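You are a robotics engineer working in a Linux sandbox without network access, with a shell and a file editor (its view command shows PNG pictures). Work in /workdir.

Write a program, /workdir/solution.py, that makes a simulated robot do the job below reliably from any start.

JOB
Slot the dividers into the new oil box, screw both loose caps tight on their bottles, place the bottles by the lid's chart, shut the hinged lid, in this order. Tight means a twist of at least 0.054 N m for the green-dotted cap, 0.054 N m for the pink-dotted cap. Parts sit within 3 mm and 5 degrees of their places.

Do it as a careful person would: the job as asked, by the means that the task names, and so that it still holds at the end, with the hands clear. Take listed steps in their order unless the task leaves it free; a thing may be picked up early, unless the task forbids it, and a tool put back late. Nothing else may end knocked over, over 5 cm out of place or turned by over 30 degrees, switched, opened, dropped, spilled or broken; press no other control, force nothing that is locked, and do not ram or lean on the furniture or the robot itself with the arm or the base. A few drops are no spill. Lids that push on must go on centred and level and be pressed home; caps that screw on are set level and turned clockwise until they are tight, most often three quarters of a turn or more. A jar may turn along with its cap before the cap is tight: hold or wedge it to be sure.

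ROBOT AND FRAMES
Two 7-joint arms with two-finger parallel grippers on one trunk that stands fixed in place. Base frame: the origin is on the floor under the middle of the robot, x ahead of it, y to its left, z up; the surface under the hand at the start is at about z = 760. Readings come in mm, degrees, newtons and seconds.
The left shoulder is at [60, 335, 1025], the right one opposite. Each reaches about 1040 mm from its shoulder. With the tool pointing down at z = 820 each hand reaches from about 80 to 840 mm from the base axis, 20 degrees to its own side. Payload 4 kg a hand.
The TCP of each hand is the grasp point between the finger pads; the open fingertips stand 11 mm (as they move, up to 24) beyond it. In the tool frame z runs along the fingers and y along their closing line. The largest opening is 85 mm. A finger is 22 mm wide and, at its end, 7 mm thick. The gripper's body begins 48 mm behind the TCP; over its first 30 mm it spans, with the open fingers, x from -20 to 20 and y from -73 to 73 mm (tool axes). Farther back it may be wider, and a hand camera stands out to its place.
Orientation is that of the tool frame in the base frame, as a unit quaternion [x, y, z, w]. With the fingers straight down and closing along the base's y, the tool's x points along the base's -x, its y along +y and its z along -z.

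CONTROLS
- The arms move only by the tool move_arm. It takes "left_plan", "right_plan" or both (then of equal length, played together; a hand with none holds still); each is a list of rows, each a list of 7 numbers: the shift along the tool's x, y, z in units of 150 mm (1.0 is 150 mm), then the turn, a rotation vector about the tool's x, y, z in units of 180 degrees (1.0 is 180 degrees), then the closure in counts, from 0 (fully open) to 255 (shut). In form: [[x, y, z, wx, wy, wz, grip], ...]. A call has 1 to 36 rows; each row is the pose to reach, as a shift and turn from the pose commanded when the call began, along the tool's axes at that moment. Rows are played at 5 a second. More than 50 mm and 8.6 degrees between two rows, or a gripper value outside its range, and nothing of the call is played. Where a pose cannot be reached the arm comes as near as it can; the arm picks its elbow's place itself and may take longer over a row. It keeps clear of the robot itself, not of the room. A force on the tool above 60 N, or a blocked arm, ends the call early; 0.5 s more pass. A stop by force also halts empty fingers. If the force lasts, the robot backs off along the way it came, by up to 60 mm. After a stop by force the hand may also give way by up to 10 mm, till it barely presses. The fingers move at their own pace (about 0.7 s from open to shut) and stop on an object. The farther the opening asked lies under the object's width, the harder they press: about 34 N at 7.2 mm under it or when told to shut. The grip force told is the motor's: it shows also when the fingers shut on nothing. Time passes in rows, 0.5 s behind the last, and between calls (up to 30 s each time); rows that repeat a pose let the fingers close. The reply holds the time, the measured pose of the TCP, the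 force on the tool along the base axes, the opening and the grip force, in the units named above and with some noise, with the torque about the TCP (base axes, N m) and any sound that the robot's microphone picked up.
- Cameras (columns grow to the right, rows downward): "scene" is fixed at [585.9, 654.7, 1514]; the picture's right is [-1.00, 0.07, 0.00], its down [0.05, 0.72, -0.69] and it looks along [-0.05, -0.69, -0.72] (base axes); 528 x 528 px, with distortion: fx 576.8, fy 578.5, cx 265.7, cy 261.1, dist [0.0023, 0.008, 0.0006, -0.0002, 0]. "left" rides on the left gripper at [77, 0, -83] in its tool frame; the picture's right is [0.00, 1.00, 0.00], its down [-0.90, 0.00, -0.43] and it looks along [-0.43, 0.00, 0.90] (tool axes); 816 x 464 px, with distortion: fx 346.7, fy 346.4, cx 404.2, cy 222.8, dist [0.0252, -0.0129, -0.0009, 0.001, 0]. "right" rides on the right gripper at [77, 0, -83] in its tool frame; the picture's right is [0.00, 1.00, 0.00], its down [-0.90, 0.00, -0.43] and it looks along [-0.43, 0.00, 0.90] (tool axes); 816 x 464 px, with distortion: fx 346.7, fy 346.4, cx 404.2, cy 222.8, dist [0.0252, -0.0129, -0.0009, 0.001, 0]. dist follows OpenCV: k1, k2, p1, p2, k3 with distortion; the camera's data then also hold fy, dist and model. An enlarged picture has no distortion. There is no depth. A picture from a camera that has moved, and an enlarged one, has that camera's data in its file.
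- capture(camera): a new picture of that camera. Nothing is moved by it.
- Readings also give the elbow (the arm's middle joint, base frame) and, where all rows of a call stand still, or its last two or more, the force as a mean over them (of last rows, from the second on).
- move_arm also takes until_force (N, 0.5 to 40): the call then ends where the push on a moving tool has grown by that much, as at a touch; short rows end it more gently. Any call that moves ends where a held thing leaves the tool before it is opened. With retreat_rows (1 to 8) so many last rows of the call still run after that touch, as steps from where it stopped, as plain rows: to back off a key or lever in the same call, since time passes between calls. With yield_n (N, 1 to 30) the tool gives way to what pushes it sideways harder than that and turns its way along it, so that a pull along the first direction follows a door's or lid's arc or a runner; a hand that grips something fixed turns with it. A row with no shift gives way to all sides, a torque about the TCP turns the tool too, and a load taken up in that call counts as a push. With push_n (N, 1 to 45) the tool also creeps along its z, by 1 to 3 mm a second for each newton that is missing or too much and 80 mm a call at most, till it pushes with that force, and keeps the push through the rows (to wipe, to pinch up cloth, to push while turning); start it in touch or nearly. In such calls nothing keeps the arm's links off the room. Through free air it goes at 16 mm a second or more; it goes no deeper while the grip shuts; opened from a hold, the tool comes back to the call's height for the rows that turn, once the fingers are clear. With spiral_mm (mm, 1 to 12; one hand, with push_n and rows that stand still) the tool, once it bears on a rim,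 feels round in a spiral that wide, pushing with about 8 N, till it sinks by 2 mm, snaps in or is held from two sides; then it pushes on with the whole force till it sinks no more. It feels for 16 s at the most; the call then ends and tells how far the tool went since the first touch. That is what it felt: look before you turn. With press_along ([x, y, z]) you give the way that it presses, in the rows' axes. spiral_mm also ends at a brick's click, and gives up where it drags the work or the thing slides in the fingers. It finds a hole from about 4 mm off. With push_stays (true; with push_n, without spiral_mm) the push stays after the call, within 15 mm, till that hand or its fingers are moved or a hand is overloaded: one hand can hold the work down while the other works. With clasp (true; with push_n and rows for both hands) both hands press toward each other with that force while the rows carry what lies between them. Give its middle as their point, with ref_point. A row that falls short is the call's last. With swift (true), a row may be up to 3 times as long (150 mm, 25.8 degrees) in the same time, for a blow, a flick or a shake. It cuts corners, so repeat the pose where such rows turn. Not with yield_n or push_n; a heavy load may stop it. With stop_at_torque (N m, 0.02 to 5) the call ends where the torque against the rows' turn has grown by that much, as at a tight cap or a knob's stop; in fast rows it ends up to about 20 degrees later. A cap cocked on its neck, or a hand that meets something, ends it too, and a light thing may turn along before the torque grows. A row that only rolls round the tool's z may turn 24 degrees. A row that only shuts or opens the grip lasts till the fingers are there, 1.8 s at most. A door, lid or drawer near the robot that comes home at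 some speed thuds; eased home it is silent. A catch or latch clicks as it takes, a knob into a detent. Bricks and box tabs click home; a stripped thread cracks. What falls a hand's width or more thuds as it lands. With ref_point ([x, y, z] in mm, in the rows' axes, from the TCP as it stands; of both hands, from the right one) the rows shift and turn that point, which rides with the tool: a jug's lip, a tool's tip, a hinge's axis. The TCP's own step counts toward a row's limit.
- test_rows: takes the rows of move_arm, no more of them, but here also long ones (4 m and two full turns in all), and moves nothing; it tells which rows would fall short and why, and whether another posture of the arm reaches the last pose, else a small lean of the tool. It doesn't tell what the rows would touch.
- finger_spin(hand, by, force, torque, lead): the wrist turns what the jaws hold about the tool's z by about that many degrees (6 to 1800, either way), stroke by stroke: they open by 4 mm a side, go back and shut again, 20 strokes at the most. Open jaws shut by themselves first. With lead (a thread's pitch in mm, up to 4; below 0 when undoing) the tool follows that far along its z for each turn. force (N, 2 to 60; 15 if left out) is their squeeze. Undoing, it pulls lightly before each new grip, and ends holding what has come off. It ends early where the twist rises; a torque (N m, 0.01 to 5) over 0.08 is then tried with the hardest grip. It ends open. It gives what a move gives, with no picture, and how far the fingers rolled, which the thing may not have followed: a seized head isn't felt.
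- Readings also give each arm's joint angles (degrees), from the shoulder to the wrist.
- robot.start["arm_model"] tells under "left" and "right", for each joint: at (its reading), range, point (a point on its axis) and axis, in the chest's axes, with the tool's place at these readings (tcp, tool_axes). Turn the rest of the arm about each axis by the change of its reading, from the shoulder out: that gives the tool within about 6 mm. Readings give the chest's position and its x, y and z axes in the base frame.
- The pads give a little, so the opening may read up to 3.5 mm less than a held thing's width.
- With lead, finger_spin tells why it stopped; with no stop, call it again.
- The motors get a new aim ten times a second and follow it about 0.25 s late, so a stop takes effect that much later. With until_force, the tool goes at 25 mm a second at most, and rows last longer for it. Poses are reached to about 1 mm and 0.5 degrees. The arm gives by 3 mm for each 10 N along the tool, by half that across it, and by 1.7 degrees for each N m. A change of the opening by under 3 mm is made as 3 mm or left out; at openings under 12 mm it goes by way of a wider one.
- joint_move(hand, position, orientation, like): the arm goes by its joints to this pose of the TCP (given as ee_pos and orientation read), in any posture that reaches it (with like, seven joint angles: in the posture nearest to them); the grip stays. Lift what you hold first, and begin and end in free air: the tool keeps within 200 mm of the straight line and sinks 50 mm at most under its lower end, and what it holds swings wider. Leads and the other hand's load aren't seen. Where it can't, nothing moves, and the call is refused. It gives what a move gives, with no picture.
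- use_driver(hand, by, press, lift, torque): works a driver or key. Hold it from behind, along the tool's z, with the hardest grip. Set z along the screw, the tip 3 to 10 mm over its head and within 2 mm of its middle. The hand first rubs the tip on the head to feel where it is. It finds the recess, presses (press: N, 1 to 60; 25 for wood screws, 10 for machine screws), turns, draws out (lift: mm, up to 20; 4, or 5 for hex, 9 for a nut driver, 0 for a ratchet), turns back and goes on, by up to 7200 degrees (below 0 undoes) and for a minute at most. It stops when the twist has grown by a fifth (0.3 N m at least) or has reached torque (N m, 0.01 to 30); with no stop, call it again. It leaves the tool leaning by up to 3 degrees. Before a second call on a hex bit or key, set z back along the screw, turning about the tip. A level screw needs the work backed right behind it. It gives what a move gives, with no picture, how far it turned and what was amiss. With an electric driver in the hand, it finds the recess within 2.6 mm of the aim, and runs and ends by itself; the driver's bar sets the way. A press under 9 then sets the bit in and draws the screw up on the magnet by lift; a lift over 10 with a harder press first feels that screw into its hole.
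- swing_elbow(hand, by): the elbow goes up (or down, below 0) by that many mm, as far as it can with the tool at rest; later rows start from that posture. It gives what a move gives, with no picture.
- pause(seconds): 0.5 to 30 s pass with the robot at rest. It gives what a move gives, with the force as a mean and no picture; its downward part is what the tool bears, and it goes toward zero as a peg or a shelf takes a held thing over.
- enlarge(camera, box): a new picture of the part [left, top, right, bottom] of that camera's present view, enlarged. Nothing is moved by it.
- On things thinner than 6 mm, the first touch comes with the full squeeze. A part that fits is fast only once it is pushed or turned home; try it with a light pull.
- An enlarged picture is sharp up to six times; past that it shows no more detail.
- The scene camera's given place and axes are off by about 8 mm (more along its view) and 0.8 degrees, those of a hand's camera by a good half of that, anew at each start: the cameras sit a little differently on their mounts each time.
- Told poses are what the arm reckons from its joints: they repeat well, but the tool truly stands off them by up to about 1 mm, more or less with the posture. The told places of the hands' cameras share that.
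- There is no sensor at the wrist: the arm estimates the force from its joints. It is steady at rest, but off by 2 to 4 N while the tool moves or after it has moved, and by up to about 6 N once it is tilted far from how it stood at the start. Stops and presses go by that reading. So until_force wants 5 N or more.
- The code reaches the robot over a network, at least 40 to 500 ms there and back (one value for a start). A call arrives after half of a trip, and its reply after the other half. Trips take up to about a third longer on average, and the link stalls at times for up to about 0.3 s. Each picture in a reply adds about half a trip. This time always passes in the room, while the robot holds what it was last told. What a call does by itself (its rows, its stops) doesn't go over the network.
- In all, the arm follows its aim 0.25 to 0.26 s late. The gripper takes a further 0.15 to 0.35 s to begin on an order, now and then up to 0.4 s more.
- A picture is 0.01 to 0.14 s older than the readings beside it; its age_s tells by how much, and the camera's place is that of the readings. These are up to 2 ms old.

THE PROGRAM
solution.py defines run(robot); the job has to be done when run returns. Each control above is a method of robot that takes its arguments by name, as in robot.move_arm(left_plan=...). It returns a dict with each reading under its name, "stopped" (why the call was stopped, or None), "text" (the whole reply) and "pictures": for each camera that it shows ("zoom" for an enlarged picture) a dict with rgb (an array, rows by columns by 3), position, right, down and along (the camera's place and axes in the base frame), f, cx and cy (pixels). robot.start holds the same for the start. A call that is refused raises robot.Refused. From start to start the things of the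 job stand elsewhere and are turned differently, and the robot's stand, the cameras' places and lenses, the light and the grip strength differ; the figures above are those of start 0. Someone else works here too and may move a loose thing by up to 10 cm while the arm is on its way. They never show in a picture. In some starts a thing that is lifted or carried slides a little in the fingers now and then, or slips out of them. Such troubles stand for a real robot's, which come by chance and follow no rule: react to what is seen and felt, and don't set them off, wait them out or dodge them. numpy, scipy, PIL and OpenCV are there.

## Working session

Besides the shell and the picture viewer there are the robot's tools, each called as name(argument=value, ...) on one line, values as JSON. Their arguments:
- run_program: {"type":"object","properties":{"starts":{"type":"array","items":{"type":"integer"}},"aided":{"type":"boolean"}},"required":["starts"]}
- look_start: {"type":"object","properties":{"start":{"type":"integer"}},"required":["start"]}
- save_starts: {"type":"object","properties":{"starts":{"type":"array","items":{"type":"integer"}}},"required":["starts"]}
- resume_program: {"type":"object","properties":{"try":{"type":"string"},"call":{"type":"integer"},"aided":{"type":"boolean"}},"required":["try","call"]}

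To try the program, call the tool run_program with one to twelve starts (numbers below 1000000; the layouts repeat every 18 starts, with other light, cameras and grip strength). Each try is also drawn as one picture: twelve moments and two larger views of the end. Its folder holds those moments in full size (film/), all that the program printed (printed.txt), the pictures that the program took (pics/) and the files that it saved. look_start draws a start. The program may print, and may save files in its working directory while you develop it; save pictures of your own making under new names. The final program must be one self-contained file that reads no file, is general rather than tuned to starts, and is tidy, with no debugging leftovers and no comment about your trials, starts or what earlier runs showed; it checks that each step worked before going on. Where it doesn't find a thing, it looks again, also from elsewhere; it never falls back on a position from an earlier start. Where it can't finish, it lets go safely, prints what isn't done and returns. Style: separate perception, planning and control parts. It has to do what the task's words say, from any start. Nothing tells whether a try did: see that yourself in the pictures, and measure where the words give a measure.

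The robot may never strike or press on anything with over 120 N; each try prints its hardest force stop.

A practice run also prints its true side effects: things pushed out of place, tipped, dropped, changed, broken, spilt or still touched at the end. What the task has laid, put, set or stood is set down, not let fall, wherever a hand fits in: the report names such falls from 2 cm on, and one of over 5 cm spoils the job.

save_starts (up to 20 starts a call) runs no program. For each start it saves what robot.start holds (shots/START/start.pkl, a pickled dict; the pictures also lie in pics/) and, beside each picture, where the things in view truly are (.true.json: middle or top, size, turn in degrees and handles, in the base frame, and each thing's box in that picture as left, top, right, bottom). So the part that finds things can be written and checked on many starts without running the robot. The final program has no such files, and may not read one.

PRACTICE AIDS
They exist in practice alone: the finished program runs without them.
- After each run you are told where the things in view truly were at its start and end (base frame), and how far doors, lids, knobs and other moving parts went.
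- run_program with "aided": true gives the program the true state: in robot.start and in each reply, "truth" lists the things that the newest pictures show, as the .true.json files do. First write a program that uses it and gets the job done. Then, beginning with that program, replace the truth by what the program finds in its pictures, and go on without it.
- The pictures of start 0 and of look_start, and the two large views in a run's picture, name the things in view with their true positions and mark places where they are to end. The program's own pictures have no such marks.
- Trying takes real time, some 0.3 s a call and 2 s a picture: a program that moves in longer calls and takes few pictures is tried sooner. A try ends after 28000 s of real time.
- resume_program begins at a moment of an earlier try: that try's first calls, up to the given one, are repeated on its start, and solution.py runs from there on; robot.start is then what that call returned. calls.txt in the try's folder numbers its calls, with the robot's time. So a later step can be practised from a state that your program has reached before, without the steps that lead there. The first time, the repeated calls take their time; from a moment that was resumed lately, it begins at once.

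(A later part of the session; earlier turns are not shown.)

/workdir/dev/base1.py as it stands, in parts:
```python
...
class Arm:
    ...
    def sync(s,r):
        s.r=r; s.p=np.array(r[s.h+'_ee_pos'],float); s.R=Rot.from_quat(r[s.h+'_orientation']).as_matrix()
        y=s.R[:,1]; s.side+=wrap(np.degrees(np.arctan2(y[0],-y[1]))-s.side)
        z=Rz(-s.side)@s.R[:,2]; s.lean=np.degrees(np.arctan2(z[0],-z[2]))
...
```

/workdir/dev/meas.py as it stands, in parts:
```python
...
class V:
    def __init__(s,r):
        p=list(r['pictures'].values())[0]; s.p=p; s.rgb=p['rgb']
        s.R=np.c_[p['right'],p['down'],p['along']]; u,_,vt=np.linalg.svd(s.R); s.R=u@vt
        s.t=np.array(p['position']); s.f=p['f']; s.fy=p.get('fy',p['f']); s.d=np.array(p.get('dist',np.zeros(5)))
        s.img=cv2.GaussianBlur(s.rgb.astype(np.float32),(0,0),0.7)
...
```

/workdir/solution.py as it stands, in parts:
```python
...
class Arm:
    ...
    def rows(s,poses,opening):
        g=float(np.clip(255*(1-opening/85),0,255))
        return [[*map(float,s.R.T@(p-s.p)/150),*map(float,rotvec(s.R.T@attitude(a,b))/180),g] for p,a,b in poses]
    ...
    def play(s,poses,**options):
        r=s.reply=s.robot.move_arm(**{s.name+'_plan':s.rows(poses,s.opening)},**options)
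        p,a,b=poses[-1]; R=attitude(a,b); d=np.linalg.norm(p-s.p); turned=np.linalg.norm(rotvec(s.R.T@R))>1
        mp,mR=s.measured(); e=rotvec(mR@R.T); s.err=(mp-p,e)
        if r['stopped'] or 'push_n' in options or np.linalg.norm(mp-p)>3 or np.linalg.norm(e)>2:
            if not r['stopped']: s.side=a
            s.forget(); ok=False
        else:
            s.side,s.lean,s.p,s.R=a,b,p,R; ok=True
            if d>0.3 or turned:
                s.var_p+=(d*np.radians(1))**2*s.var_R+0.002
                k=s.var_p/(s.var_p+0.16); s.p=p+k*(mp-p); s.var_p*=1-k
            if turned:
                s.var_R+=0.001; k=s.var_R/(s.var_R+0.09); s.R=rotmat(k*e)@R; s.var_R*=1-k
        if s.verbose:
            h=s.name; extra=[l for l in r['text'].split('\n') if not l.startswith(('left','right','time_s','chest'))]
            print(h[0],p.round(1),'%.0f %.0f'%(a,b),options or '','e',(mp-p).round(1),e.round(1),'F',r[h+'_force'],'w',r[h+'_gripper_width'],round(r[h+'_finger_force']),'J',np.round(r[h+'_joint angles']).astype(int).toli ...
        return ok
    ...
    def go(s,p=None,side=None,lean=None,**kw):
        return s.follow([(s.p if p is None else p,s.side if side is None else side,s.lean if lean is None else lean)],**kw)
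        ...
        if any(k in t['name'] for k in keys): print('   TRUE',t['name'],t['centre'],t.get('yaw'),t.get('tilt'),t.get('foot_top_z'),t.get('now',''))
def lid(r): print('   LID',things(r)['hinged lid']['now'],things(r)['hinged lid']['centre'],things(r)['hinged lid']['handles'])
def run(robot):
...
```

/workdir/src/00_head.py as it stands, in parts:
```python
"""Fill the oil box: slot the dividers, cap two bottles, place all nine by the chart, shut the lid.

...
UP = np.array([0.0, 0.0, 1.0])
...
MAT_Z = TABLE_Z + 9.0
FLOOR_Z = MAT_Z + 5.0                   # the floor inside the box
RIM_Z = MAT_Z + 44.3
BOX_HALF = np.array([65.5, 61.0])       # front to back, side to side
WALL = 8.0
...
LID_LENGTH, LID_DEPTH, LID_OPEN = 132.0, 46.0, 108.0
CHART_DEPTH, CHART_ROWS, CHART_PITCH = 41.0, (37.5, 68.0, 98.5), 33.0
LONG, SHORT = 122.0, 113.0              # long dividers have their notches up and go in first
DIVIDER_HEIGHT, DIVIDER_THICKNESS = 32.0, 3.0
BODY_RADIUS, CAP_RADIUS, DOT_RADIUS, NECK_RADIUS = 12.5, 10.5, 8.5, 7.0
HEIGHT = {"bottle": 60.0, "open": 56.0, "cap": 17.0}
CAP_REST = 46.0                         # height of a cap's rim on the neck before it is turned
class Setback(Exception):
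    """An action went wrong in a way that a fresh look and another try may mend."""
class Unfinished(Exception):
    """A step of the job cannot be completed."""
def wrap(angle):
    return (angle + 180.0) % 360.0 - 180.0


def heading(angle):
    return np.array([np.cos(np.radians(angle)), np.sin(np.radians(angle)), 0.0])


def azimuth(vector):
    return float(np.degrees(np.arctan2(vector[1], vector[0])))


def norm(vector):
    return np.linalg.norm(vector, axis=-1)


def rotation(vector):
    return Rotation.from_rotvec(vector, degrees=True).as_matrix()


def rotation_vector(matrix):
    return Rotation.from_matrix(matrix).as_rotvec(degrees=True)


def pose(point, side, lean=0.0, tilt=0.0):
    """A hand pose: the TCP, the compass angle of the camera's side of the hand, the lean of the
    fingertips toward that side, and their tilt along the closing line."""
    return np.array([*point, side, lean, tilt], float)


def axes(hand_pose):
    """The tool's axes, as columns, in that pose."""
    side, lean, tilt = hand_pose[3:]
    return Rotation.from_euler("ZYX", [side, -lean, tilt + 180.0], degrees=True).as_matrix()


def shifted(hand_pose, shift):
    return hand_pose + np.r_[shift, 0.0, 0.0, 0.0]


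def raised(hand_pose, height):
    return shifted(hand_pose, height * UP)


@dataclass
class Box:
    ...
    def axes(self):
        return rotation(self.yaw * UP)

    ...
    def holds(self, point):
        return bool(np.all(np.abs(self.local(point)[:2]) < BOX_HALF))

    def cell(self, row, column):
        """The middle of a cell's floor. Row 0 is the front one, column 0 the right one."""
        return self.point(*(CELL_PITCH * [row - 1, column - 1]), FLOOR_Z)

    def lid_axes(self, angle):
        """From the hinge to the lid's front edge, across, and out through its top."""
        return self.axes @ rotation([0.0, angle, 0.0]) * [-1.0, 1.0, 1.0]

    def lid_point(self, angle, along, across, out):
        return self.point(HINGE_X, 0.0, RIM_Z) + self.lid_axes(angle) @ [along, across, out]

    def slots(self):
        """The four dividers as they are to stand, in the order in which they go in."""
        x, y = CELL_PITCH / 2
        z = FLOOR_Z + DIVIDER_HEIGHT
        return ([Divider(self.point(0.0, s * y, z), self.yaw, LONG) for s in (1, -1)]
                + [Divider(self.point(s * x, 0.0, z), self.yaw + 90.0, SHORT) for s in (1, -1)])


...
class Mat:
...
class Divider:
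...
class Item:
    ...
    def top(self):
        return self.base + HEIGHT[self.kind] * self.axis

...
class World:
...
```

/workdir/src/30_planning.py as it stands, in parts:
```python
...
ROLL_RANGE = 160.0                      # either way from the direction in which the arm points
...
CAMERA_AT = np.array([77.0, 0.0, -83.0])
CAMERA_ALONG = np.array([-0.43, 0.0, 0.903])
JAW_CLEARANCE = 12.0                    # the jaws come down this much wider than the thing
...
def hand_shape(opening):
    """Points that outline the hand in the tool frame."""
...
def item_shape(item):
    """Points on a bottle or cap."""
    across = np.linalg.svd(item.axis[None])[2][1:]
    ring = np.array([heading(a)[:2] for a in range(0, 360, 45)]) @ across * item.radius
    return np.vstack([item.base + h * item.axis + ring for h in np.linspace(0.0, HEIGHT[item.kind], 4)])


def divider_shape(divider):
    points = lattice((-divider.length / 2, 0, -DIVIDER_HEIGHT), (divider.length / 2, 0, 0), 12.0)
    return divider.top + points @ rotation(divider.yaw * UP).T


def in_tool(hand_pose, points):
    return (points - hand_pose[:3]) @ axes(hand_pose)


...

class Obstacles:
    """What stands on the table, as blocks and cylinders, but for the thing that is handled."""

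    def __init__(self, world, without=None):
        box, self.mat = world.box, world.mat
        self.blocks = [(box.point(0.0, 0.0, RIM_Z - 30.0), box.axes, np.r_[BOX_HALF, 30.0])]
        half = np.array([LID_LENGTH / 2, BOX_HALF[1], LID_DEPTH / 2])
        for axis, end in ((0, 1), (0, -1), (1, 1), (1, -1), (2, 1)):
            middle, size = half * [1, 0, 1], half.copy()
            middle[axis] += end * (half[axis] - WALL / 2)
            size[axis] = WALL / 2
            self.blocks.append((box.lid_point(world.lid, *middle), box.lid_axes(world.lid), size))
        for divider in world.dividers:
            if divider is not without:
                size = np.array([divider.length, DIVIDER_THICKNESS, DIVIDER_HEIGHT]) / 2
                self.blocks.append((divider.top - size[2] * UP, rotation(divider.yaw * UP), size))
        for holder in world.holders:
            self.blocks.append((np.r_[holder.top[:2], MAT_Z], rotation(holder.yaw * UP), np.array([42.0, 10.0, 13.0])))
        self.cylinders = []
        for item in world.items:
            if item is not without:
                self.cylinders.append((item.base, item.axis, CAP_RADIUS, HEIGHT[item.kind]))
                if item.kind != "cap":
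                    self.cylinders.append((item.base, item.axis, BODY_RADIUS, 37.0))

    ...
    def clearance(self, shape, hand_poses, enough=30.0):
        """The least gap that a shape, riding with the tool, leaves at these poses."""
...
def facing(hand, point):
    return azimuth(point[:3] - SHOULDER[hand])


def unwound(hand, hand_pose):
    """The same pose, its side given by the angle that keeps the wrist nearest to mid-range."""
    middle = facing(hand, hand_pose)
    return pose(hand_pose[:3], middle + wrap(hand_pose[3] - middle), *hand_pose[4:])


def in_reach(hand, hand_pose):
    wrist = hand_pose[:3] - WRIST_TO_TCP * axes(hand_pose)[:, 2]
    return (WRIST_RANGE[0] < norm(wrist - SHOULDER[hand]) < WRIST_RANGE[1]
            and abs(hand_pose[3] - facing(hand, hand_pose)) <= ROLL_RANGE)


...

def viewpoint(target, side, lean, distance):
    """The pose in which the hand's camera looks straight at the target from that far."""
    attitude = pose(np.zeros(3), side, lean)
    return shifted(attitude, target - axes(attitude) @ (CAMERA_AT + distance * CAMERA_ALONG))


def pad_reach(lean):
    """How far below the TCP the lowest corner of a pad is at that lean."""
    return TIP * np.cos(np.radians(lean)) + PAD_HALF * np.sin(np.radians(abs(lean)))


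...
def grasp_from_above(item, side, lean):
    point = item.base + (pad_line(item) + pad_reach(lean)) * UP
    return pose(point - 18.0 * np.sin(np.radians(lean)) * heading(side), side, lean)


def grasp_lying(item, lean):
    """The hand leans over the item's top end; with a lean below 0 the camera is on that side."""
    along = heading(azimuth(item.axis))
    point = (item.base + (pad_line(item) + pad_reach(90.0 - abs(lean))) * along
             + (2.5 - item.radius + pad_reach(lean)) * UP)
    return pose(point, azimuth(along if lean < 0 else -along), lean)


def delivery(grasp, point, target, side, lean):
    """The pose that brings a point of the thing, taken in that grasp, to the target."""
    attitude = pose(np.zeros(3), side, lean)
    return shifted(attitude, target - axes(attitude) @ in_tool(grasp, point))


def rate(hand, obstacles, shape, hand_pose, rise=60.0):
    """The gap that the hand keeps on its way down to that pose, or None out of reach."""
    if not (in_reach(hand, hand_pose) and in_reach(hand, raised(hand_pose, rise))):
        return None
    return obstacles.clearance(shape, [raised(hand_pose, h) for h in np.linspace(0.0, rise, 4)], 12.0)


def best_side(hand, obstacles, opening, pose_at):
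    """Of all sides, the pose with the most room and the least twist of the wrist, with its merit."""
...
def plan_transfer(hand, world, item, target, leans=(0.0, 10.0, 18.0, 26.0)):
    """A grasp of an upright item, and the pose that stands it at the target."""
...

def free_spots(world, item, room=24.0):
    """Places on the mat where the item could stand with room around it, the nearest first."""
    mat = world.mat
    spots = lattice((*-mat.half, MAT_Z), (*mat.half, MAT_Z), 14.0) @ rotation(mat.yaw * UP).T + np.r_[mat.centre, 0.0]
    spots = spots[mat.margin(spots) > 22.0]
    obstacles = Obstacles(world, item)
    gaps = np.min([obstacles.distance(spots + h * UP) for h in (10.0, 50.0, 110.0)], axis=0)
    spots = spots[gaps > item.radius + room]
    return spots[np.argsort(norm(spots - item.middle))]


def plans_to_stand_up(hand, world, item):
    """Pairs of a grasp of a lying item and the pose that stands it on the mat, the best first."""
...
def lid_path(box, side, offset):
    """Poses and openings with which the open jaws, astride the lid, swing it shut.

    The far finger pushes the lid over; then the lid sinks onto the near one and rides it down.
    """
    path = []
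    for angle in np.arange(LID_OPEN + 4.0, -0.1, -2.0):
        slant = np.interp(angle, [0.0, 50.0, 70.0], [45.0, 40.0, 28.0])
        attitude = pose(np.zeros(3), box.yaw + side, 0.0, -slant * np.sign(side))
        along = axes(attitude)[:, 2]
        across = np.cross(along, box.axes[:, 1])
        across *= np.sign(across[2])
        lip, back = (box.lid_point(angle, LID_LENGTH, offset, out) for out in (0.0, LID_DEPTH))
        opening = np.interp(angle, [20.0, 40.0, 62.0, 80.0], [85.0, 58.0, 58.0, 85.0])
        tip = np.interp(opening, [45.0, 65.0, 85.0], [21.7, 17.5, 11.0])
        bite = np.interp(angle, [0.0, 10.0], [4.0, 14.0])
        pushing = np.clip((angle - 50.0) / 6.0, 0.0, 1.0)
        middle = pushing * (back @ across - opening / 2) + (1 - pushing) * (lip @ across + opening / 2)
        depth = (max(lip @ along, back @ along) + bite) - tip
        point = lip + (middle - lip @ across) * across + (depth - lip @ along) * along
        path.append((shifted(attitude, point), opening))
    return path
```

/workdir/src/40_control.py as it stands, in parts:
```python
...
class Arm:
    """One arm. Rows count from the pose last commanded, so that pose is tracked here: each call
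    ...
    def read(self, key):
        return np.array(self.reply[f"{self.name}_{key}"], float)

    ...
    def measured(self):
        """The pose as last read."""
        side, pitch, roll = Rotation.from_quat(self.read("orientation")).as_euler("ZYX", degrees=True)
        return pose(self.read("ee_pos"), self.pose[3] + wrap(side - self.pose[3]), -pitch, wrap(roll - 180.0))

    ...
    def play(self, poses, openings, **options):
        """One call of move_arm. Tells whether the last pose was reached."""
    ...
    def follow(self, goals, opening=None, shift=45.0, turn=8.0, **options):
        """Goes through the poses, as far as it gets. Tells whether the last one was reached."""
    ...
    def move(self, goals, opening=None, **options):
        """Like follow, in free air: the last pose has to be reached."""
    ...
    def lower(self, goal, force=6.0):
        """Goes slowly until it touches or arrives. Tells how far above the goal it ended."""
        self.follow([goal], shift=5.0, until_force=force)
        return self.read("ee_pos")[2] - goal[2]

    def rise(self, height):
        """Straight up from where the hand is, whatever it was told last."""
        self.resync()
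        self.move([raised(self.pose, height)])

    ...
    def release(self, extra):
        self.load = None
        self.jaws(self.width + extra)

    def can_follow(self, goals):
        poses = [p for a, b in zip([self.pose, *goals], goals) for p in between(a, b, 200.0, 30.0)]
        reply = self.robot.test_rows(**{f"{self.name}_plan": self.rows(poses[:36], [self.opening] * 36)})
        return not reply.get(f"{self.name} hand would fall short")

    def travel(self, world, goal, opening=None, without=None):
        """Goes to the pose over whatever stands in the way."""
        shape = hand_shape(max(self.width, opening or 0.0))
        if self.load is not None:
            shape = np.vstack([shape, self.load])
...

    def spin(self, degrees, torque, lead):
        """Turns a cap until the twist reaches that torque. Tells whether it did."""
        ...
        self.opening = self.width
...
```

```bash
cd /workdir && python3 - <<'EOF'
import re
s=open('src/30_planning.py').read()
s=s.replace('''        self.blocks = [(box.point(0.0, 0.0, RIM_Z - 30.0), box.axes, np.r_[BOX_HALF, 30.0])]
        half = np.array([LID_LENGTH / 2, BOX_HALF[1], LID_DEPTH / 2])
        for axis, end in ((0, 1), (0, -1), (1, 1), (1, -1), (2, 1)):
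            middle, size = half * [1, 0, 1], half.copy()
            middle[axis] += end * (half[axis] - WALL / 2)
            size[axis] = WALL / 2
            self.blocks.append((box.lid_point(world.lid, *middle), box.lid_axes(world.lid), size))
''','''        self.blocks = (
            tray(box.point(0.0, 0.0, (MAT_Z + RIM_Z) / 2), box.axes * [1, 1, -1], (RIM_Z - MAT_Z) / 2)
            + tray(box.lid_point(world.lid, LID_LENGTH / 2, 0.0, LID_DEPTH / 2), box.lid_axes(world.lid), LID_DEPTH / 2))
''')
s=s.replace('''class Obstacles:''','''def tray(middle, frame, half_depth):
    """The five boards of the box or of its lid, each as middle, axes and half size."""
    half, boards = np.r_[BOX_HALF, half_depth], []
    for axis, end in ((0, 1), (0, -1), (1, 1), (1, -1), (2, 1)):
        size = half.copy()
        size[axis] = WALL / 2 if axis < 2 else (FLOOR_Z - MAT_Z) / 2
        boards.append((middle + end * (half[axis] - size[axis]) * frame[:, axis], frame, size))
    return boards


class Obstacles:''')
s=s.replace('''def pad_reach(lean):''','''def reachable_viewpoint(hand, world, target, side, lean, distance):
    """That viewpoint, slanted away from the shoulder and drawn back as far as it has to be."""
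    obstacles, shape = Obstacles(world), hand_shape(85.0)
    outward = np.radians(side - facing(hand, target))
    for extra, slant in product((0.0, 30.0, 60.0), (0.0, 8.0, 16.0, 24.0, 32.0, 40.0, -10.0, -20.0)):
        view = unwound(hand, viewpoint(target, side, lean + slant * np.cos(outward), distance + extra,
                                       -slant * np.sin(outward)))
        if in_reach(hand, view) and obstacles.clearance(shape, [view]) > 15.0:
            return view
    return None


def pad_reach(lean):''')
s=s.replace('''def viewpoint(target, side, lean, distance):''','''def viewpoint(target, side, lean, distance, tilt=0.0):''').replace('''    attitude = pose(np.zeros(3), side, lean)
    return shifted(attitude, target - axes(attitude) @ (CAMERA_AT''','''    attitude = pose(np.zeros(3), side, lean, tilt)
    return shifted(attitude, target - axes(attitude) @ (CAMERA_AT''')
s=s.replace('''    """The pose that brings a point of the thing, taken in that grasp, to the target."""
    attitude = pose(np.zeros(3), side, lean)
    return shifted(attitude, target - axes(attitude) @ in_tool(grasp, point))''','''    """The pose that brings a point of the thing, taken in that grasp, to the target.

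    The point lies in the thing's middle plane, which the jaws have drawn to their own middle.
    """
    attitude = pose(np.zeros(3), side, lean)
    return shifted(attitude, target - axes(attitude) @ (in_tool(grasp, point) * [1, 0, 1]))''')
s=s.replace('''def free_spots(''','''def grasp_divider(divider, side, lean):
    point = divider.top + (pad_reach(lean) - 13.0 - abs(lean) / 10.0) * UP
    return pose(point - 18.0 * np.sin(np.radians(lean)) * heading(side), side, lean)


def plan_divider(hand, world, divider, slot):
    """A grasp of a standing divider, and the pose that seats it in the slot."""
    obstacles, plans = Obstacles(world, divider), []
    wide, narrow = hand_shape(24.0), hand_shape(12.0)
    for lean, flip_up, flip_down in product((0.0, 10.0, -10.0, 20.0, -20.0, 28.0, -28.0), (0.0, 180.0), (0.0, 180.0)):
        up = unwound(hand, grasp_divider(divider, divider.yaw + flip_up, lean))
        down = unwound(hand, grasp_divider(slot, slot.yaw + flip_down, lean))
        gaps = rate(hand, obstacles, wide, up), rate(hand, obstacles, narrow, down)
        if None not in gaps and min(gaps) > -1.0:
            plans.append((min(gaps) - abs(lean) / 4.0 - abs(up[3] - down[3]) / 90.0, up, down))
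    if not plans:
        raise Setback("no free grasp of the divider")
    return max(plans, key=lambda plan: plan[0])[1:]


def plans_to_hold(world, item, grasp):
    """Ways for the right hand to hold the body of a bottle that hangs in the left hand.

    Each is the left hand's pose and the right hand's poses before and at the bottle.
    """
    obstacles, shape = Obstacles(world, item), hand_shape(45.0)
    for lift, across, side in product((60.0, 85.0), (10.0, -30.0, 50.0), (75.0, 90.0, 55.0)):
        base = world.box.point(-BOX_HALF[0] - 35.0, across, MAT_Z + lift)
        left = delivery(grasp, item.base, base, facing("left", base), 0.0)
        right = pose(base + 17.0 * UP, side, 80.0)
        along = axes(right)[:, 2]
        right, before = shifted(right, -13.0 * along), shifted(right, -65.0 * along)
        if (in_reach("left", left) and in_reach("right", right) and in_reach("right", before)
                and obstacles.clearance(shape, [before, right]) > 6.0):
            yield left, before, right


def free_spots(''')
s=s.replace('''    for angle in np.arange(LID_OPEN + 4.0, -0.1, -2.0):''','''    for angle in np.arange(LID_OPEN + 6.0, 3.9, -2.0):''').replace("np.interp(angle, [0.0, 10.0], [4.0, 14.0])","np.interp(angle, [4.0, 14.0], [4.0, 14.0])")
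s=s.replace('''        path.append((shifted(attitude, point), opening))
    return path''','''        path.append((shifted(attitude, point), opening))
    return path + [(shifted(path[-1][0], -gap * across), opening) for gap in (2.0, 4.0, 6.0)]''')
open('src/30_planning.py','w').write(s)
EOF
cat > src/50_job.py <<'EOF'

# ======================================================================================
# The job
# ======================================================================================

PARK = {"left": pose((330.0, 430.0, 1080.0), 0.0), "right": pose((330.0, -430.0, 1080.0), 0.0)}
TIGHT_TWIST = 0.10                      # N m; well above the 0.054 N m that count as tight
THREAD_PITCH = 3.3
HOVER = 45.0                            # height above a grasp from which the last look is taken


class Job:
    def __init__(self, robot):
        self.left, self.right = Arm(robot, "left"), Arm(robot, "right")
        self.cameras = {name: Camera(robot, name) for name in ("left", "right")}
        self.world = World()
        self.chart = None
        self.tight = set()

    # ---- handling ------------------------------------------------------------------

    def park(self, arm):
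        if self.world.box is None:
            arm.move([PARK[arm.name]])
        elif norm(arm.pose - PARK[arm.name]) > 20.0:
            arm.travel(self.world, PARK[arm.name])

    def take(self, arm, item, grasp_of):
        """Looks at the item from just above, grasps it, and returns it as found with the grasp."""
        width = 2 * (NECK_RADIUS if item.kind == "open" else CAP_RADIUS)
        arm.travel(self.world, raised(grasp_of(item), HOVER), width + JAW_CLEARANCE)
        self.look_closely(arm, item)
        grasp = grasp_of(item)
        arm.move([raised(grasp, 22.0)])
        if arm.lower(grasp) > 2.0:
            raise Setback("the fingers came down on something")
        arm.grasp(item_shape(item), width)
        return arm.measured()

    def put(self, arm, item, down, extra=JAW_CLEARANCE, hover=14.0):
        """Carries the held item over the pose, sets it down by touch and lets go."""
        arm.travel(self.world, raised(down, hover), without=item)
        short = arm.lower(raised(down, -2.5)) - 2.5
        if short > 6.0:
            raise Setback("the thing met something before it was down")
        arm.release(extra)

    def stand_up(self, arm, item):
        for grasp, down in plans_to_stand_up(arm.name, self.world, item)[:12]:
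            if arm.can_follow([raised(grasp, 90.0), grasp, raised(grasp, 90.0), raised(down, 60.0), down]):
                break
        else:
            raise Setback("no way to stand the thing up")
        spot = down[:3] + axes(down) @ in_tool(grasp, item.base)
        grasp = self.take(arm, item, lambda thing: near(grasp_lying(thing, grasp[4]), grasp))
        down = delivery(grasp, item.base, spot, *down[3:5])
        self.put(arm, item, down)
        item.base, item.axis = spot, UP
        arm.move([shifted(arm.pose, 25.0 * UP - 25.0 * axes(arm.pose)[:, 2])])

    def transfer(self, arm, item, target):
        up, down = plan_transfer(arm.name, self.world, item, target)
        grasp = self.take(arm, item, lambda thing: grasp_from_above(thing, *up[3:5]))
        down = delivery(grasp, item.base, target, *down[3:5])
        self.put(arm, item, down, 6.0, hover=RIM_Z - FLOOR_Z + 5.0)
        item.base = target
        arm.rise(30.0)

    def insert(self, arm, divider, slot):
        up, down = plan_divider(arm.name, self.world, divider, slot)
        arm.travel(self.world, raised(up, HOVER), 24.0)
        self.look_at_divider(arm, divider)
        up = near(grasp_divider(divider, divider.yaw + 180.0 * round((up[3] - divider.yaw) / 180.0), up[4]), up)
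        arm.move([raised(up, 18.0)])
        if arm.lower(up) > 2.0:
            raise Setback("the fingers came down on something")
        arm.grasp(divider_shape(divider), DIVIDER_THICKNESS)
        down = delivery(arm.measured(), divider.top, slot.top, *down[3:5])
        arm.travel(self.world, raised(down, RIM_Z - FLOOR_Z + 6.0), without=divider)
        if arm.lower(raised(down, -1.5), 8.0) > 3.5:
            raise Setback("the divider did not go in")
        arm.release(9.0)
        divider.top, divider.yaw = slot.top, slot.yaw
        arm.rise(40.0)

    def screw_on(self, arm, cap, bottle):
        """Sets the cap on the neck and runs it down, pressing the bottle onto the mat meanwhile."""
        obstacles = Obstacles(self.world, cap)
        _, up = best_side(arm.name, obstacles, 2 * CAP_RADIUS + JAW_CLEARANCE, lambda s: grasp_from_above(cap, s, 0.0))
        if up is None:
            raise Setback("no free grasp of the cap")
        grasp = self.take(arm, cap, lambda thing: grasp_from_above(thing, up[3], 0.0))
        side = facing(arm.name, bottle.base) + ROLL_RANGE - 5.0

        def seated():
            return delivery(grasp, cap.base, bottle.base + CAP_REST * UP, side, 0.0)

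        arm.travel(self.world, raised(seated(), 50.0), without=cap)
        self.look_closely(arm, bottle)
        arm.move([raised(seated(), 14.0)])
        if arm.lower(raised(seated(), -2.5)) > 6.0:
            raise Setback("the cap did not slip over the neck")
        self.world.items.remove(cap)
        bottle.kind = "bottle"
        for stroke in range(2):
            if stroke:
                arm.release(JAW_CLEARANCE)
                arm.rise(20.0)
                arm.move([grasp_from_above(bottle, arm.pose[3], 0.0)])
                arm.move([grasp_from_above(bottle, side, 0.0)], turn=20.0)
                arm.grasp(item_shape(bottle), 2 * CAP_RADIUS)
            arm.follow([arm.pose - [0, 0, 0, 2 * (ROLL_RANGE - 5.0), 0, 0]], turn=12.0, push_n=10.0)
        arm.release(JAW_CLEARANCE)
        arm.rise(40.0)

    def tighten(self, bottle):
        """The right hand holds the bottle while the left one turns the cap up to its twist."""
        left, right = self.left, self.right
        up, down = plan_transfer(left.name, self.world, bottle, bottle.base, leans=(0.0,))
        for station, before, hold in plans_to_hold(self.world, bottle, up):
            if right.can_follow([raised(before, 100.0), before, hold]):
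                break
        else:
            raise Setback("no way to hold the bottle")
        grasp = self.take(left, bottle, lambda thing: grasp_from_above(thing, up[3], 0.0))
        hanging = station[:3] + axes(station) @ (in_tool(grasp, bottle.base) * [1, 0, 1])
        left.travel(self.world, station, without=bottle)
        right.travel(self.world, before, 45.0, without=bottle)
        right.move([hold], shift=15.0)
        right.grasp(hanging[None], 2 * BODY_RADIUS)
        tight = any(left.spin(360.0, TIGHT_TWIST, THREAD_PITCH) for _ in range(2))
        left.move([grasp_from_above(replace(bottle, base=hanging), station[3], 0.0)])
        left.grasp(item_shape(replace(bottle, base=hanging)), 2 * CAP_RADIUS)
        grasp = left.measured()
        right.release(20.0)
        right.move([before])
        self.put(left, bottle, delivery(grasp, hanging, bottle.base, *down[3:5]))
        left.rise(30.0)
        self.park(right)
        if tight:
            self.tight.add(bottle.colour)

    def swing_lid(self):
        box = self.world.box
        for arm, side in product((self.left, self.right) if box.centre[1] > 0 else (self.right, self.left), (90.0, -90.0)):
            path = lid_path(box, side, 25.0 if arm is self.left else -25.0)
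            poses = [p for p, _ in path]
            above = shifted(poses[0], -45.0 * axes(poses[0])[:, 2])
            if arm.can_follow([above] + poses[::8] + poses[-1:]):
                break
        else:
            raise Setback("the lid is out of reach")
        self.park(self.right if arm is self.left else self.left)
        arm.travel(self.world, above, 85.0)
        arm.move(poses[:1], shift=10.0)
        for start in range(1, len(path), 30):
            if not arm.play(*zip(*path[start:start + 30]), until_force=15.0):
                raise Setback("the lid met something")
        self.world.lid = 0.0
        arm.move([shifted(arm.pose, -30.0 * axes(arm.pose)[:, 2] + 10.0 * UP)])

EOF
cat >> src/30_planning.py <<'EOF'

def near(hand_pose, other):
    """The same pose, its side counted within half a turn of the other's."""
    return pose(hand_pose[:3], other[3] + wrap(hand_pose[3] - other[3]), *hand_pose[4:])

EOF
cat > dev/aided.py <<'EOF'

import pickle, time
CHART=['pepper','mandarin','juniper','jasmine','chamomile','rose','patchouli','lime','clove']
class Camera:
    def __init__(s,robot,name): pass
class Spy:
    def __init__(s,robot):
        s.r=robot; s.start=robot.start; s.Refused=robot.Refused; s.truth=robot.start.get('truth'); s.prev=None; s.shots=[]; s.t=0
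    def __getattr__(s,name):
        f=getattr(s.r,name)
        def call(**kw):
            r=f(**kw)
            if r.get('truth'): s.truth=r['truth']
            h='left' if 'left_plan' in kw or kw.get('hand')=='left' else 'right'
            extra=[l for l in r['text'].split('\n') if not l.startswith(('left','right','time_s','chest'))]
            opts={k:v for k,v in kw.items() if 'plan' not in k}
            if name=='test_rows': print('  test',h,r['text'][:200])
            elif h+'_ee_pos' in r:
                s.t=r['time_s']
                e=Rotation.from_quat(r[h+'_orientation']).as_euler('ZYX',degrees=True)
                print(' ',h[0],name[:4],len(kw.get(h+'_plan',[])),opts or '',r[h+'_ee_pos'],'%.0f %.0f %.0f'%(e[0],-e[1],wrap(e[2]-180)),'F',r[h+'_force'],'w',r[h+'_gripper_width'],round(r[h+'_finger_force']),'J',np.round(r[h+'_joint angles']).astype(int).tolist(),'t',r['time_s'],extra or '')
            if s.truth:
                now={}
                for t in s.truth:
                    k=t['name']
                    while k in now: k+='+'
                    now[k]=(t['centre'],t.get('yaw',t.get('now')),t.get('tilt'))
                if s.prev:
                    for k,v in now.items():
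                        p=s.prev.get(k)
                        if p is None or norm(np.array(v[0])-p[0])>1.5 or abs(wrap(v[1]-p[1]))>3 or abs((v[2] or 0)-(p[2] or 0))>1.5:
                            print('      TRUE',k,*v); s.prev[k]=v
                else: s.prev=now
            return r
        return call
class Aided(Job):
    def __init__(s,robot):
        s.spy=Spy(robot); super().__init__(s.spy); s.holders=None
    def shoot(s,arm,tag,target=None,half=60):
        if target is None: r=s.spy.capture(camera=arm.name); p=r['pictures'][arm.name]
        else:
            m=arm.measured(); R=axes(m); c=m[:3]+R@CAMERA_AT; d=(target-c)@R
            z=d@CAMERA_ALONG; u=404.2+346.7*d[1]/z; v=222.8+346.4*(d@[-.903,0,-.43])/z; h=max(68,346.7*half/z); hv=h*464/816
            u=np.clip(u,h,816-h); v=np.clip(v,hv,464-hv)
            r=s.spy.enlarge(camera=arm.name,box=[int(u-h),int(v-hv),int(u+h),int(v+hv)]); p=r['pictures']['zoom']
        p=dict(p); p['rgb']=cv2.imencode('.png',p['rgb'])[1]
        s.spy.shots.append(dict(tag=tag,hand=arm.name,pic=p,truth=s.spy.truth,pose=arm.measured(),width=arm.width,target=target,t=s.spy.t))
    def refresh(s):
        w=s.world; w.items=[]; w.dividers=[]
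        for t in s.spy.truth:
            c=np.array(t['centre'],float); n=t['name']
            if n=='hinged lid':
                w.box=Box(np.array(t['pivot'][:2])-[66,0],0.); w.lid=t['now']
                w.mat=w.mat or Mat(w.box.centre+[-15.5,0],np.array([127.5,276]),0.)
            elif 'divider' in n: w.dividers.append(Divider(c+16*UP,t['yaw'],LONG if 'long' in n else SHORT))
            elif 'cap' in n or 'bottle' in n:
                kind='cap' if 'cap' in n else 'open' if t['size'][2]<58 else 'bottle'
                axis=UP
                if t['tilt']>45:
                    axis=heading(t['yaw']+90); axis=axis*np.sign(axis@([-1,0,0] if kind=='cap' else [0,1,0]))
                col={'green-dotted':'lime','pink-dotted':'rose'}.get(n.split()[0],n.split()[0])
                w.items.append(Item(kind,c-HEIGHT[kind]/2*axis,axis,col))
        for b in [i for i in w.items if i.kind=='open']:
            for c in [i for i in w.items if i.kind=='cap' and norm(i.base-b.base-43*b.axis)<6]:
                w.items=[i for i in w.items if i is not c]; b.kind='bottle'
        if not w.holders: w.holders=[replace(d) for d in w.dividers]
    def look_closely(s,arm,item):
        s.shoot(arm,'close %s %s'%(item.kind,item.colour),item.top if item.upright else item.middle,70)
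        old=s.world.items; s.refresh(); new=[i for i in s.world.items if i.colour==item.colour and (i.kind=='cap')==(item.kind=='cap')][0]; s.world.items=old
        if norm(new.base-item.base)>10: raise Setback('moved')
        item.base,item.axis=new.base,new.axis
    def look_at_divider(s,arm,d):
        s.shoot(arm,'divider')
        old=s.world.dividers,s.world.items; s.refresh(); new=min(s.world.dividers,key=lambda e:norm(e.top-d.top)); s.world.dividers,s.world.items=old
        if norm(new.top-d.top)>10: raise Setback('moved')
    def calibrate(s,arm):
        c=s.world.box.point(0,0,RIM_Z); f=facing(arm.name,c); sg=1 if arm.name=='right' else -1
        for k,(side,lean,dist) in enumerate([(f+sg*145,0,300),(f+sg*50,15,190),(f-sg*40,15,330),(f-sg*130,0,190)]):
            v=reachable_viewpoint(arm.name,s.world,c,side,lean,dist)
            if v is None: print('no view',k); continue
            arm.travel(s.world,v,85.); s.shoot(arm,'calib',c,170)
    def survey(s,arm):
        b=s.world.box
        for y in (70,260):
            v=reachable_viewpoint(arm.name,s.world,b.point(-70,y,MAT_Z),-10,12,400)
            arm.travel(s.world,v,0.); s.shoot(arm,'survey')
        s.refresh()
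    def attempt(s,f,*a):
        print('==',f.__name__,[getattr(x,'colour','') for x in a],'t',s.spy.t)
        try: f(*a)
        except Setback as e:
            print('!! SETBACK',e); s.fails+=1
            for arm in (s.left,s.right):
                if arm.pose[2]<950:
                    s.shoot(arm,'setback'); arm.release(12); arm.rise(60)
            if s.fails>3: raise Unfinished('fails')
    def run(s):
        s.fails=0; L,R,w=s.left,s.right,s.world
        s.park(L); R.move([pose((470,-40,1120),180)],0.); s.shoot(R,'overview'); s.refresh()
        s.calibrate(R)
        for y,x in ((-195,-40),(-195,40)):
            R.travel(w,reachable_viewpoint('right',w,w.box.point(x,y,MAT_Z+20),90,10,300),85.); s.shoot(R,'dividers')
        for k in range(8):
            s.refresh(); todo=[t for t in w.box.slots() if not any(norm(d.top-t.top)<3 for d in w.dividers)]
            if not todo: break
            d=[d for d in w.dividers if d.length==todo[0].length and not w.box.holds(d.top) and d.top[2]>795]
            if not d: break
            s.attempt(s.insert,R,d[0],todo[0])
            R.travel(w,reachable_viewpoint('right',w,w.box.point(0,0,RIM_Z),R.pose[3],15,230),85.); s.shoot(R,'box',w.box.point(0,0,RIM_Z),170)
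        s.park(R)
        c=w.box.lid_point(LID_OPEN,68,0,CHART_DEPTH)
        v=viewpoint(c,-170,-28,290); L.travel(w,v,85.); s.shoot(L,'chart',c,140)
        s.calibrate(L)
        for k in range(12):
            s.survey(L); todo=[c for c in ('lime','rose') if c not in s.tight]
            if not todo: break
            b=[i for i in w.items if i.colour==todo[0] and i.kind!='cap'][0]
            if not b.upright: s.attempt(s.stand_up,L,b)
            elif b.kind=='bottle': s.attempt(s.tighten,b)
            else:
                c=[i for i in w.items if i.colour==todo[0] and i.kind=='cap'][0]
                s.attempt(s.screw_on,L,c,b) if c.upright else s.attempt(s.stand_up,L,c)
        cells={n:w.box.cell(k//3,2-k%3) for k,n in enumerate(CHART)}
        for k in range(16):
            s.refresh()
            todo=[i for i in w.items if i.kind=='bottle' and norm(i.base-cells[i.colour])>3]
            if not todo: break
            b=min(todo,key=lambda i:(not i.upright,i.base[1]))
            s.attempt(s.transfer,L,b,cells[b.colour]) if b.upright else s.attempt(s.stand_up,L,b)
            if k%3==2: s.survey(L)
        L.travel(w,reachable_viewpoint('left',w,w.box.point(0,0,RIM_Z),-30,20,260),85.); s.shoot(L,'box',w.box.point(0,0,RIM_Z),170)
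        print('OFF',[(i.colour,(i.base-cells[i.colour]).round(1).tolist()) for i in w.items if i.kind=='bottle'])
        s.attempt(s.swing_lid)
        arm=L if L.pose[2]<1000 else R
        arm.travel(w,reachable_viewpoint(arm.name,w,w.box.point(-65,0,RIM_Z),180 if arm is R else -180,-25,230),85.); s.shoot(arm,'shut',w.box.point(-30,0,RIM_Z+15),170)
        s.park(L); s.park(R)
def run(robot):
    job=Aided(robot)
    try: job.run()
    except Exception:
        import traceback; traceback.print_exc(file=__import__('sys').stdout)
    pickle.dump(job.spy.shots,open('shots.pkl','wb'))
    print('END t',job.spy.t,'fails',job.fails); print('.\n'*900)
EOF
sed -i 's/^@dataclass$/@dataclass(eq=False)/' src/00_head.py
cat src/00_head.py src/30_planning.py src/40_control.py src/50_job.py dev/aided.py > solution.py && python3 -c "import solution" && echo ok
```

```text
ok
```

```bash
cd /workdir && cat > dev/mock.py <<'EOF'
import sys,json,pickle,numpy as np,importlib,io,contextlib,time
sys.path.insert(0,'.')
import solution as S
from scipy.spatial.transform import Rotation as Rot
class Mock:
    class Refused(Exception): pass
    def __init__(s,k):
        st=pickle.load(open(f'shots/{k}/start.pkl','rb')); s.t=0
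        s.p={h:np.array(st[h+'_ee_pos'],float) for h in('left','right')}; s.R={h:Rot.from_quat(st[h+'_orientation']).as_matrix() for h in s.p}
        s.w={h:85. for h in s.p}; s.held={h:None for h in s.p}
        seen={}
        for c in('scene','left','right'):
            for t in json.load(open(f'shots/{k}/pics/000_{c}.true.json'))['things']: seen[(t['name'],tuple(t['centre']))]=t
        s.T=list(seen.values())
        for t in s.T:
            t['c']=np.array(t['centre'],float); t['a']=S.UP.copy()
            if 'yaw' in t: t['x']=S.heading(t['yaw'])
            if 45<t.get('tilt',0)<135:
                a=S.heading(t['yaw']+90); t['a']=a*np.sign(a@([-1,0,0] if 'cap' in t['name'] else [0,1,0]))
        s.start=s.reply()
    def reply(s,stopped=None):
        r=dict(stopped=stopped,text='',time_s=round(s.t,1),truth=[])
        for h in s.p:
            r.update({h+'_ee_pos':s.p[h].round(1).tolist(),h+'_orientation':Rot.from_matrix(s.R[h]).as_quat().round(3).tolist(),h+'_gripper_width':round(s.w[h],1),h+'_force':[0,0,0],h+'_finger_force':0,h+'_joint angles':[0]})
        for t in s.T:
            u={k:v for k,v in t.items() if k not in 'cax'}; u['centre']=t['c'].round().tolist()
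            if 'yaw' in t: u['yaw']=round(S.azimuth(t['x'])); u['tilt']=round(np.degrees(np.arccos(np.clip(t['a'][2],-1,1))))
            r['truth'].append(u)
        return r
    def move_arm(s,left_plan=None,right_plan=None,**kw):
        h='left' if left_plan else 'right'; rows=np.array(left_plan or right_plan); assert len(rows)<=36
        p0,R0=s.p[h],s.R[h]; pp,Rp=p0,R0
        for r in rows:
            p=p0+R0@r[:3]*150; R=R0@S.rotation(r[3:6]*180); d=S.rotation_vector(Rp.T@R)
            assert S.norm(p-pp)<=50,S.norm(p-pp); assert S.norm(d)<=8.6 or (S.norm(d[:2])<1 and S.norm(p-pp)<1 and S.norm(d)<24),d
            s.t+=max(.2,S.norm(p-pp)/25 if 'until_force' in kw else 0); pp,Rp=p,R
        s.t+=.8
        for t in s.held[h] or []:
            t['c']=p+R@R0.T@(t['c']-p0); t['a']=R@R0.T@t['a']; t['x']=R@R0.T@t['x']
        s.p[h],s.R[h]=p,R; w=85*(1-rows[-1,6]/255)
        if s.held[h] is not None and w>s.w[h]+1:
            for t in s.held[h]:
                if p[2]<875 and h=='left' or 'divider' in t['name']: t['c']=t['c']+[0,0,2.5 if 'divider' not in t['name'] else 1.5]
            s.held[h]=None
        if s.held[h] is None:
            s.w[h]=w
            if w<1:
                g=p+R[:,2]*18
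                c=[(S.norm(t['c']+t['a']*({'div':10,'cap':0}.get('div' if 'divider' in t['name'] else t['name'][-3:],22 if h=='left' else -10))-g),k) for k,t in enumerate(s.T) if 'yaw' in t]
                d,k=min(c)
                if d<14:
                    t=s.T[k]; s.held[h]=[t]; s.w[h]=2.8 if 'divider' in t['name'] else 20.5 if h=='left' else 24.8
                    s.held[h]+=[u for u in s.T if u is not t and 'yaw' in u and S.norm(u['c']-t['c'])<30 and S.norm((u['c']-t['c'])[:2])<4]
                    if h=='right' and 'divider' not in t['name']: s.held[h]=[]; s.w[h]=24.8
        return s.reply()
    def test_rows(s,**kw): return dict(text='ok')
    def finger_spin(s,hand,**kw): s.held[hand]=None; s.w[hand]=29; s.t+=15; return s.reply('the twist at the wrist rose to the torque asked for')
    def capture(s,camera): return dict(text='',pictures={camera:dict(rgb=np.zeros((4,4,3),np.uint8))})
    def enlarge(s,camera,box): return s.capture('zoom')
if __name__=='__main__':
    import os; ks=[int(a) for a in sys.argv[1:]] or range(18)
    for k in ks:
        m=Mock(k); out=io.StringIO(); t=time.time(); os.chdir('tmp')
        with contextlib.redirect_stdout(out): S.run(m)
        os.chdir('..'); L=[l for l in out.getvalue().split('\n') if l not in('.','')]
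        open(f'tmp/mock{k}.txt','w').write('\n'.join(L))
        print(k,'cpu %.0f'%(time.time()-t),'calls',sum(l.startswith(('  l','  r')) for l in L),[l for l in L if l.startswith(('!!','END','no view')) or 'Error' in l or 'Unfin' in l])
EOF
python3 dev/mock.py 0; tail -20 tmp/mock0.txt | cut -c1-200
```

```text
0 cpu 16 calls 256 ['END t 561.0 fails 0']
      TRUE mandarin oil bottle [551.0, -20.0, 848.0] 60 0
  l move 10 {'until_force': 6.0} [550.5, -20.0, 839.5] -45 -0 0 F [0, 0, 0] w 20.5 0 J [0] t 521.6 ['']
      TRUE mandarin oil bottle [551.0, -20.0, 801.0] 60 0
  l move 1  [550.5, -20.0, 839.5] -45 -0 0 F [0, 0, 0] w 26.5 0 J [0] t 522.6 ['']
      TRUE mandarin oil bottle [551.0, -20.0, 804.0] 60 0
  l move 1  [550.5, -20.0, 869.5] -45 -0 0 F [0, 0, 0] w 26.5 0 J [0] t 523.6 ['']
  l move 8  [573.3, -10.4, 967.8] -30 20 0 F [0, 0, 0] w 85.0 0 J [0] t 526.0 ['']
OFF [('patchouli', [0.5, 0.4, 0.0]), ('lime', [-0.5, 0.0, -1.0]), ('clove', [-0.5, -0.4, 0.0]), ('jasmine', [0.0, 0.4, 0.0]), ('chamomile', [0.0, 0.0, 0.0]), ('rose', [0.0, -0.4, 0.0]), ('pepper', [0.
== swing_lid [] t 526.0
  test right ok
  l move 16  [329.5, 429.8, 1080.1] 0 -0 0 F [0, 0, 0] w 85.0 0 J [0] t 530.0 ['']
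  r move 16  [695.0, -45.0, 932.2] 90 -0 -28 F [0, 0, 0] w 85.0 0 J [0] t 534.0 ['']
  r move 5  [716.1, -45.0, 892.6] 90 -0 -28 F [0, 0, 0] w 85.0 0 J [0] t 535.8 ['']
  r move 30 {'until_force': 15.0} [593.3, -45.0, 935.8] 90 -0 -38 F [0, 0, 0] w 58.0 0 J [0] t 542.6 ['']
  r move 28 {'until_force': 15.0} [545.9, -45.1, 853.1] 90 -0 -45 F [0, 0, 0] w 85.0 0 J [0] t 549.0 ['']
  r move 1  [524.8, -45.1, 884.5] 90 -0 -45 F [0, 0, 0] w 85.0 0 J [0] t 550.0 ['']
  r move 15  [452.4, -20.0, 917.0] -180 -25 0 F [0, 0, 0] w 85.0 0 J [0] t 553.8 ['']
  r move 23  [351.3, -358.6, 1080.1] 31 -4 0 F [0, 0, 0] w 85.0 0 J [0] t 559.2 ['']
  r move 5  [330.0, -430.0, 1080.1] 0 -0 0 F [0, 0, 0] w 85.0 0 J [0] t 561.0 ['']
END t 561.0 fails 0
```

```bash
cd /workdir && python3 - <<'EOF'
s=open('src/30_planning.py').read()
s=s.replace("np.arange(LID_OPEN + 6.0, 3.9, -2.0)","np.arange(LID_OPEN, 3.9, -2.0)").replace("np.interp(angle, [4.0, 14.0], [4.0, 14.0])","np.interp(angle, [4.0, 14.0, 60.0, 90.0], [4.0, 15.0, 15.0, 11.0])")
s=s.replace('''    return path + [(shifted(path[-1][0], -gap * across), opening) for gap in (2.0, 4.0, 6.0)]''','''        if angle == LID_OPEN:
            path = [(shifted(path[0][0], gap * across), opening) for gap in (12.0, 8.0, 4.0, 0.0)]
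    return path + [(shifted(path[-1][0], -gap * across), opening) for gap in (2.0, 4.0, 6.0)]''')
open('src/30_planning.py','w').write(s)
EOF
cat src/00_head.py src/30_planning.py src/40_control.py src/50_job.py dev/aided.py > solution.py; (python3 dev/mock.py 0 1 2 3 4 5 6 7 8 > tmp/m1 &  python3 dev/mock.py 9 10 11 12 13 14 15 16 17 > tmp/m2; wait); cat tmp/m1 tmp/m2; for k in $(seq 0 17); do grep -o '"pivot": [^]]*' shots/$k/pics/000_scene.true.json; done | tr '\n' ' '
```

```text
0 cpu 17 calls 256 ['END t 560.8 fails 0']
1 cpu 14 calls 237 ['END t 518.2 fails 0']
2 cpu 11 calls 229 ['END t 510.8 fails 0']
3 cpu 12 calls 228 ['END t 501.4 fails 0']
4 cpu 2 calls 104 ['!! SETBACK no free grasp of the cap', '!! SETBACK no free grasp of the cap', '!! SETBACK no free grasp of the cap', '!! SETBACK no free grasp of the cap', "    if s.fails>3: raise Unfinished('fails')", 'solution.Unfinished: fails', 'END t 241.0 fails 4']
5 cpu 2 calls 105 ['!! SETBACK no way to stand the thing up', '!! SETBACK no way to stand the thing up', '!! SETBACK no way to stand the thing up', '!! SETBACK no way to stand the thing up', "    if s.fails>3: raise Unfinished('fails')", 'solution.Unfinished: fails', 'END t 245.0 fails 4']
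6 cpu 13 calls 228 ['END t 504.4 fails 0']
7 cpu 12 calls 226 ['END t 502.8 fails 0']
8 cpu 2 calls 62 ['!! SETBACK no free grasp of the cap', '!! SETBACK no free grasp of the cap', '!! SETBACK no free grasp of the cap', '!! SETBACK no free grasp of the cap', "    if s.fails>3: raise Unfinished('fails')", 'solution.Unfinished: fails', 'END t 143.6 fails 4']
9 cpu 2 calls 62 ['!! SETBACK no way to stand the thing up', '!! SETBACK no way to stand the thing up', '!! SETBACK no way to stand the thing up', '!! SETBACK no way to stand the thing up', "    if s.fails>3: raise Unfinished('fails')", 'solution.Unfinished: fails', 'END t 143.6 fails 4']
10 cpu 11 calls 228 ['END t 500.4 fails 0']
11 cpu 11 calls 228 ['END t 500.0 fails 0']
12 cpu 9 calls 227 ['END t 491.8 fails 0']
13 cpu 2 calls 62 ['!! SETBACK no free grasp of the cap', '!! SETBACK no free grasp of the cap', '!! SETBACK no free grasp of the cap', '!! SETBACK no free grasp of the cap', "    if s.fails>3: raise Unfinished('fails')", 'solution.Unfinished: fails', 'END t 142.6 fails 4']
14 cpu 12 calls 237 ['END t 522.8 fails 0']
15 cpu 12 calls 240 ['END t 527.8 fails 0']
16 cpu 12 calls 228 ['END t 500.8 fails 0']
17 cpu 15 calls 249 ['END t 543.0 fails 0']
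"pivot": [656.0, -20.0, 813.0 "pivot": [556.0, -70.0, 813.0 "pivot": [556.0, -20.0, 813.0 "pivot": [607.0, -20.0, 813.0 "pivot": [607.0, 80.0, 813.0 "pivot": [707.0, 30.0, 813.0 "pivot": [557.0, 30.0, 813.0 "pivot": [657.0, 80.0, 813.0 "pivot": [657.0, 30.0, 813.0 "pivot": [557.0, 130.0, 813.0 "pivot": [607.0, -20.0, 813.0 "pivot": [607.0, -20.0, 813.0 "pivot": [707.0, -20.0, 813.0 "pivot": [656.0, -20.0, 813.0 "pivot": [707.0, 30.0, 813.0 "pivot": [606.0, -20.0, 813.0 "pivot": [606.0, -20.0, 813.0 "pivot": [706.0, -20.0, 813.0 
```

```bash
cd /workdir && python3 - <<'EOF'
import json
for k in range(18):
    T={}
    for c in('scene','left','right'):
        for t in json.load(open(f'shots/{k}/pics/000_{c}.true.json'))['things']: T[t['name']]=t
    p=T['hinged lid']['pivot']; b=(p[0]-66,p[1])
    print(k,b,[(n[:5],int(t['centre'][0]-b[0]),int(t['centre'][1]-b[1]),t['centre'][2],t['yaw'] if t['tilt'] else '',t['tilt']) for n,t in T.items() if 'cap' in n or ('bottle' in n and (t['tilt']>2 or t['centre'][2]<796))])
EOF
```

```text
0 (590.0, -20.0) [('chamo', 18, 317, 773.0, -6.0, 90), ('manda', -46, 319, 772.0, 173.0, 90), ('green', -158, 150, 770.0, -97.0, 92), ('pink-', -95, 203, 778.0, '', 0)]
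1 (490.0, -70.0) [('chamo', 51, 322, 772.0, -177.0, 90), ('green', -106, 82, 778.0, '', 0), ('pink-', -138, 175, 778.0, '', 0)]
2 (490.0, -20.0) [('jasmi', 73, 321, 790.0, '', 0), ('green', -120, 141, 778.0, '', 0), ('pink-', -165, 195, 769.0, '', 0)]
3 (541.0, -20.0) [('green', -100, 23, 778.0, '', 0), ('pink-', -108, 179, 778.0, '', 0)]
4 (541.0, 80.0) [('jasmi', 113, 317, 773.0, -168.0, 90), ('green', -162, 98, 769.0, '', 0), ('pink-', -160, 199, 769.0, '', 0)]
5 (641.0, 30.0) [('jasmi', 89, 313, 772.0, -1.0, 90), ('green', -137, 97, 778.0, '', 0), ('pink-', -166, 206, 770.0, 88.0, 91)]
6 (491.0, 30.0) [('jasmi', 46, 350, 790.0, '', 0), ('green', -139, 111, 778.0, '', 0), ('pink-', -162, 197, 769.0, '', 0)]
7 (591.0, 80.0) [('jasmi', 114, 324, 790.0, '', 0), ('chamo', 22, 348, 790.0, '', 0), ('green', -126, 95, 778.0, '', 0), ('pink-', -96, 178, 778.0, '', 0)]
8 (591.0, 30.0) [('green', -100, 43, 778.0, '', 0), ('pink-', -159, 168, 770.0, -96.0, 90)]
9 (491.0, 130.0) [('jasmi', 63, 310, 772.0, 179.0, 90), ('manda', -49, 310, 772.0, -180.0, 90), ('green', -165, 134, 770.0, -80.0, 90), ('pink-', -108, 179, 778.0, '', 0)]
10 (541.0, -20.0) [('jasmi', 41, 342, 790.0, '', 0), ('manda', -30, 299, 790.0, '', 0), ('green', -159, 104, 769.0, '', 0), ('pink-', -163, 170, 769.0, '', 0)]
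11 (541.0, -20.0) [('green', -96, 91, 778.0, '', 0), ('pink-', -135, 180, 778.0, '', 0)]
12 (641.0, -20.0) [('green', -163, 38, 769.0, '', 0), ('pink-', -140, 179, 778.0, '', 0)]
13 (590.0, -20.0) [('green', -155, 54, 769.0, '', 0), ('pink-', -141, 206, 778.0, '', 0)]
14 (641.0, 30.0) [('jasmi', 31, 317, 773.0, 0.0, 90), ('green', -145, 69, 778.0, '', 0), ('pink-', -108, 179, 778.0, '', 0)]
15 (540.0, -20.0) [('jasmi', 67, 317, 790.0, '', 0), ('chamo', 16, 324, 790.0, '', 0), ('green', -165, 108, 770.0, 80.0, 92), ('pink-', -107, 179, 778.0, '', 0)]
16 (540.0, -20.0) [('jasmi', 97, 357, 790.0, '', 0), ('chamo', 47, 322, 790.0, '', 0), ('green', -125, 98, 778.0, '', 0), ('pink-', -116, 204, 778.0, '', 0)]
17 (640.0, -20.0) [('manda', -78, 318, 773.0, 2.0, 90), ('green', -163, 83, 770.0, -87.0, 91), ('pink-', -96, 168, 778.0, '', 0)]
```

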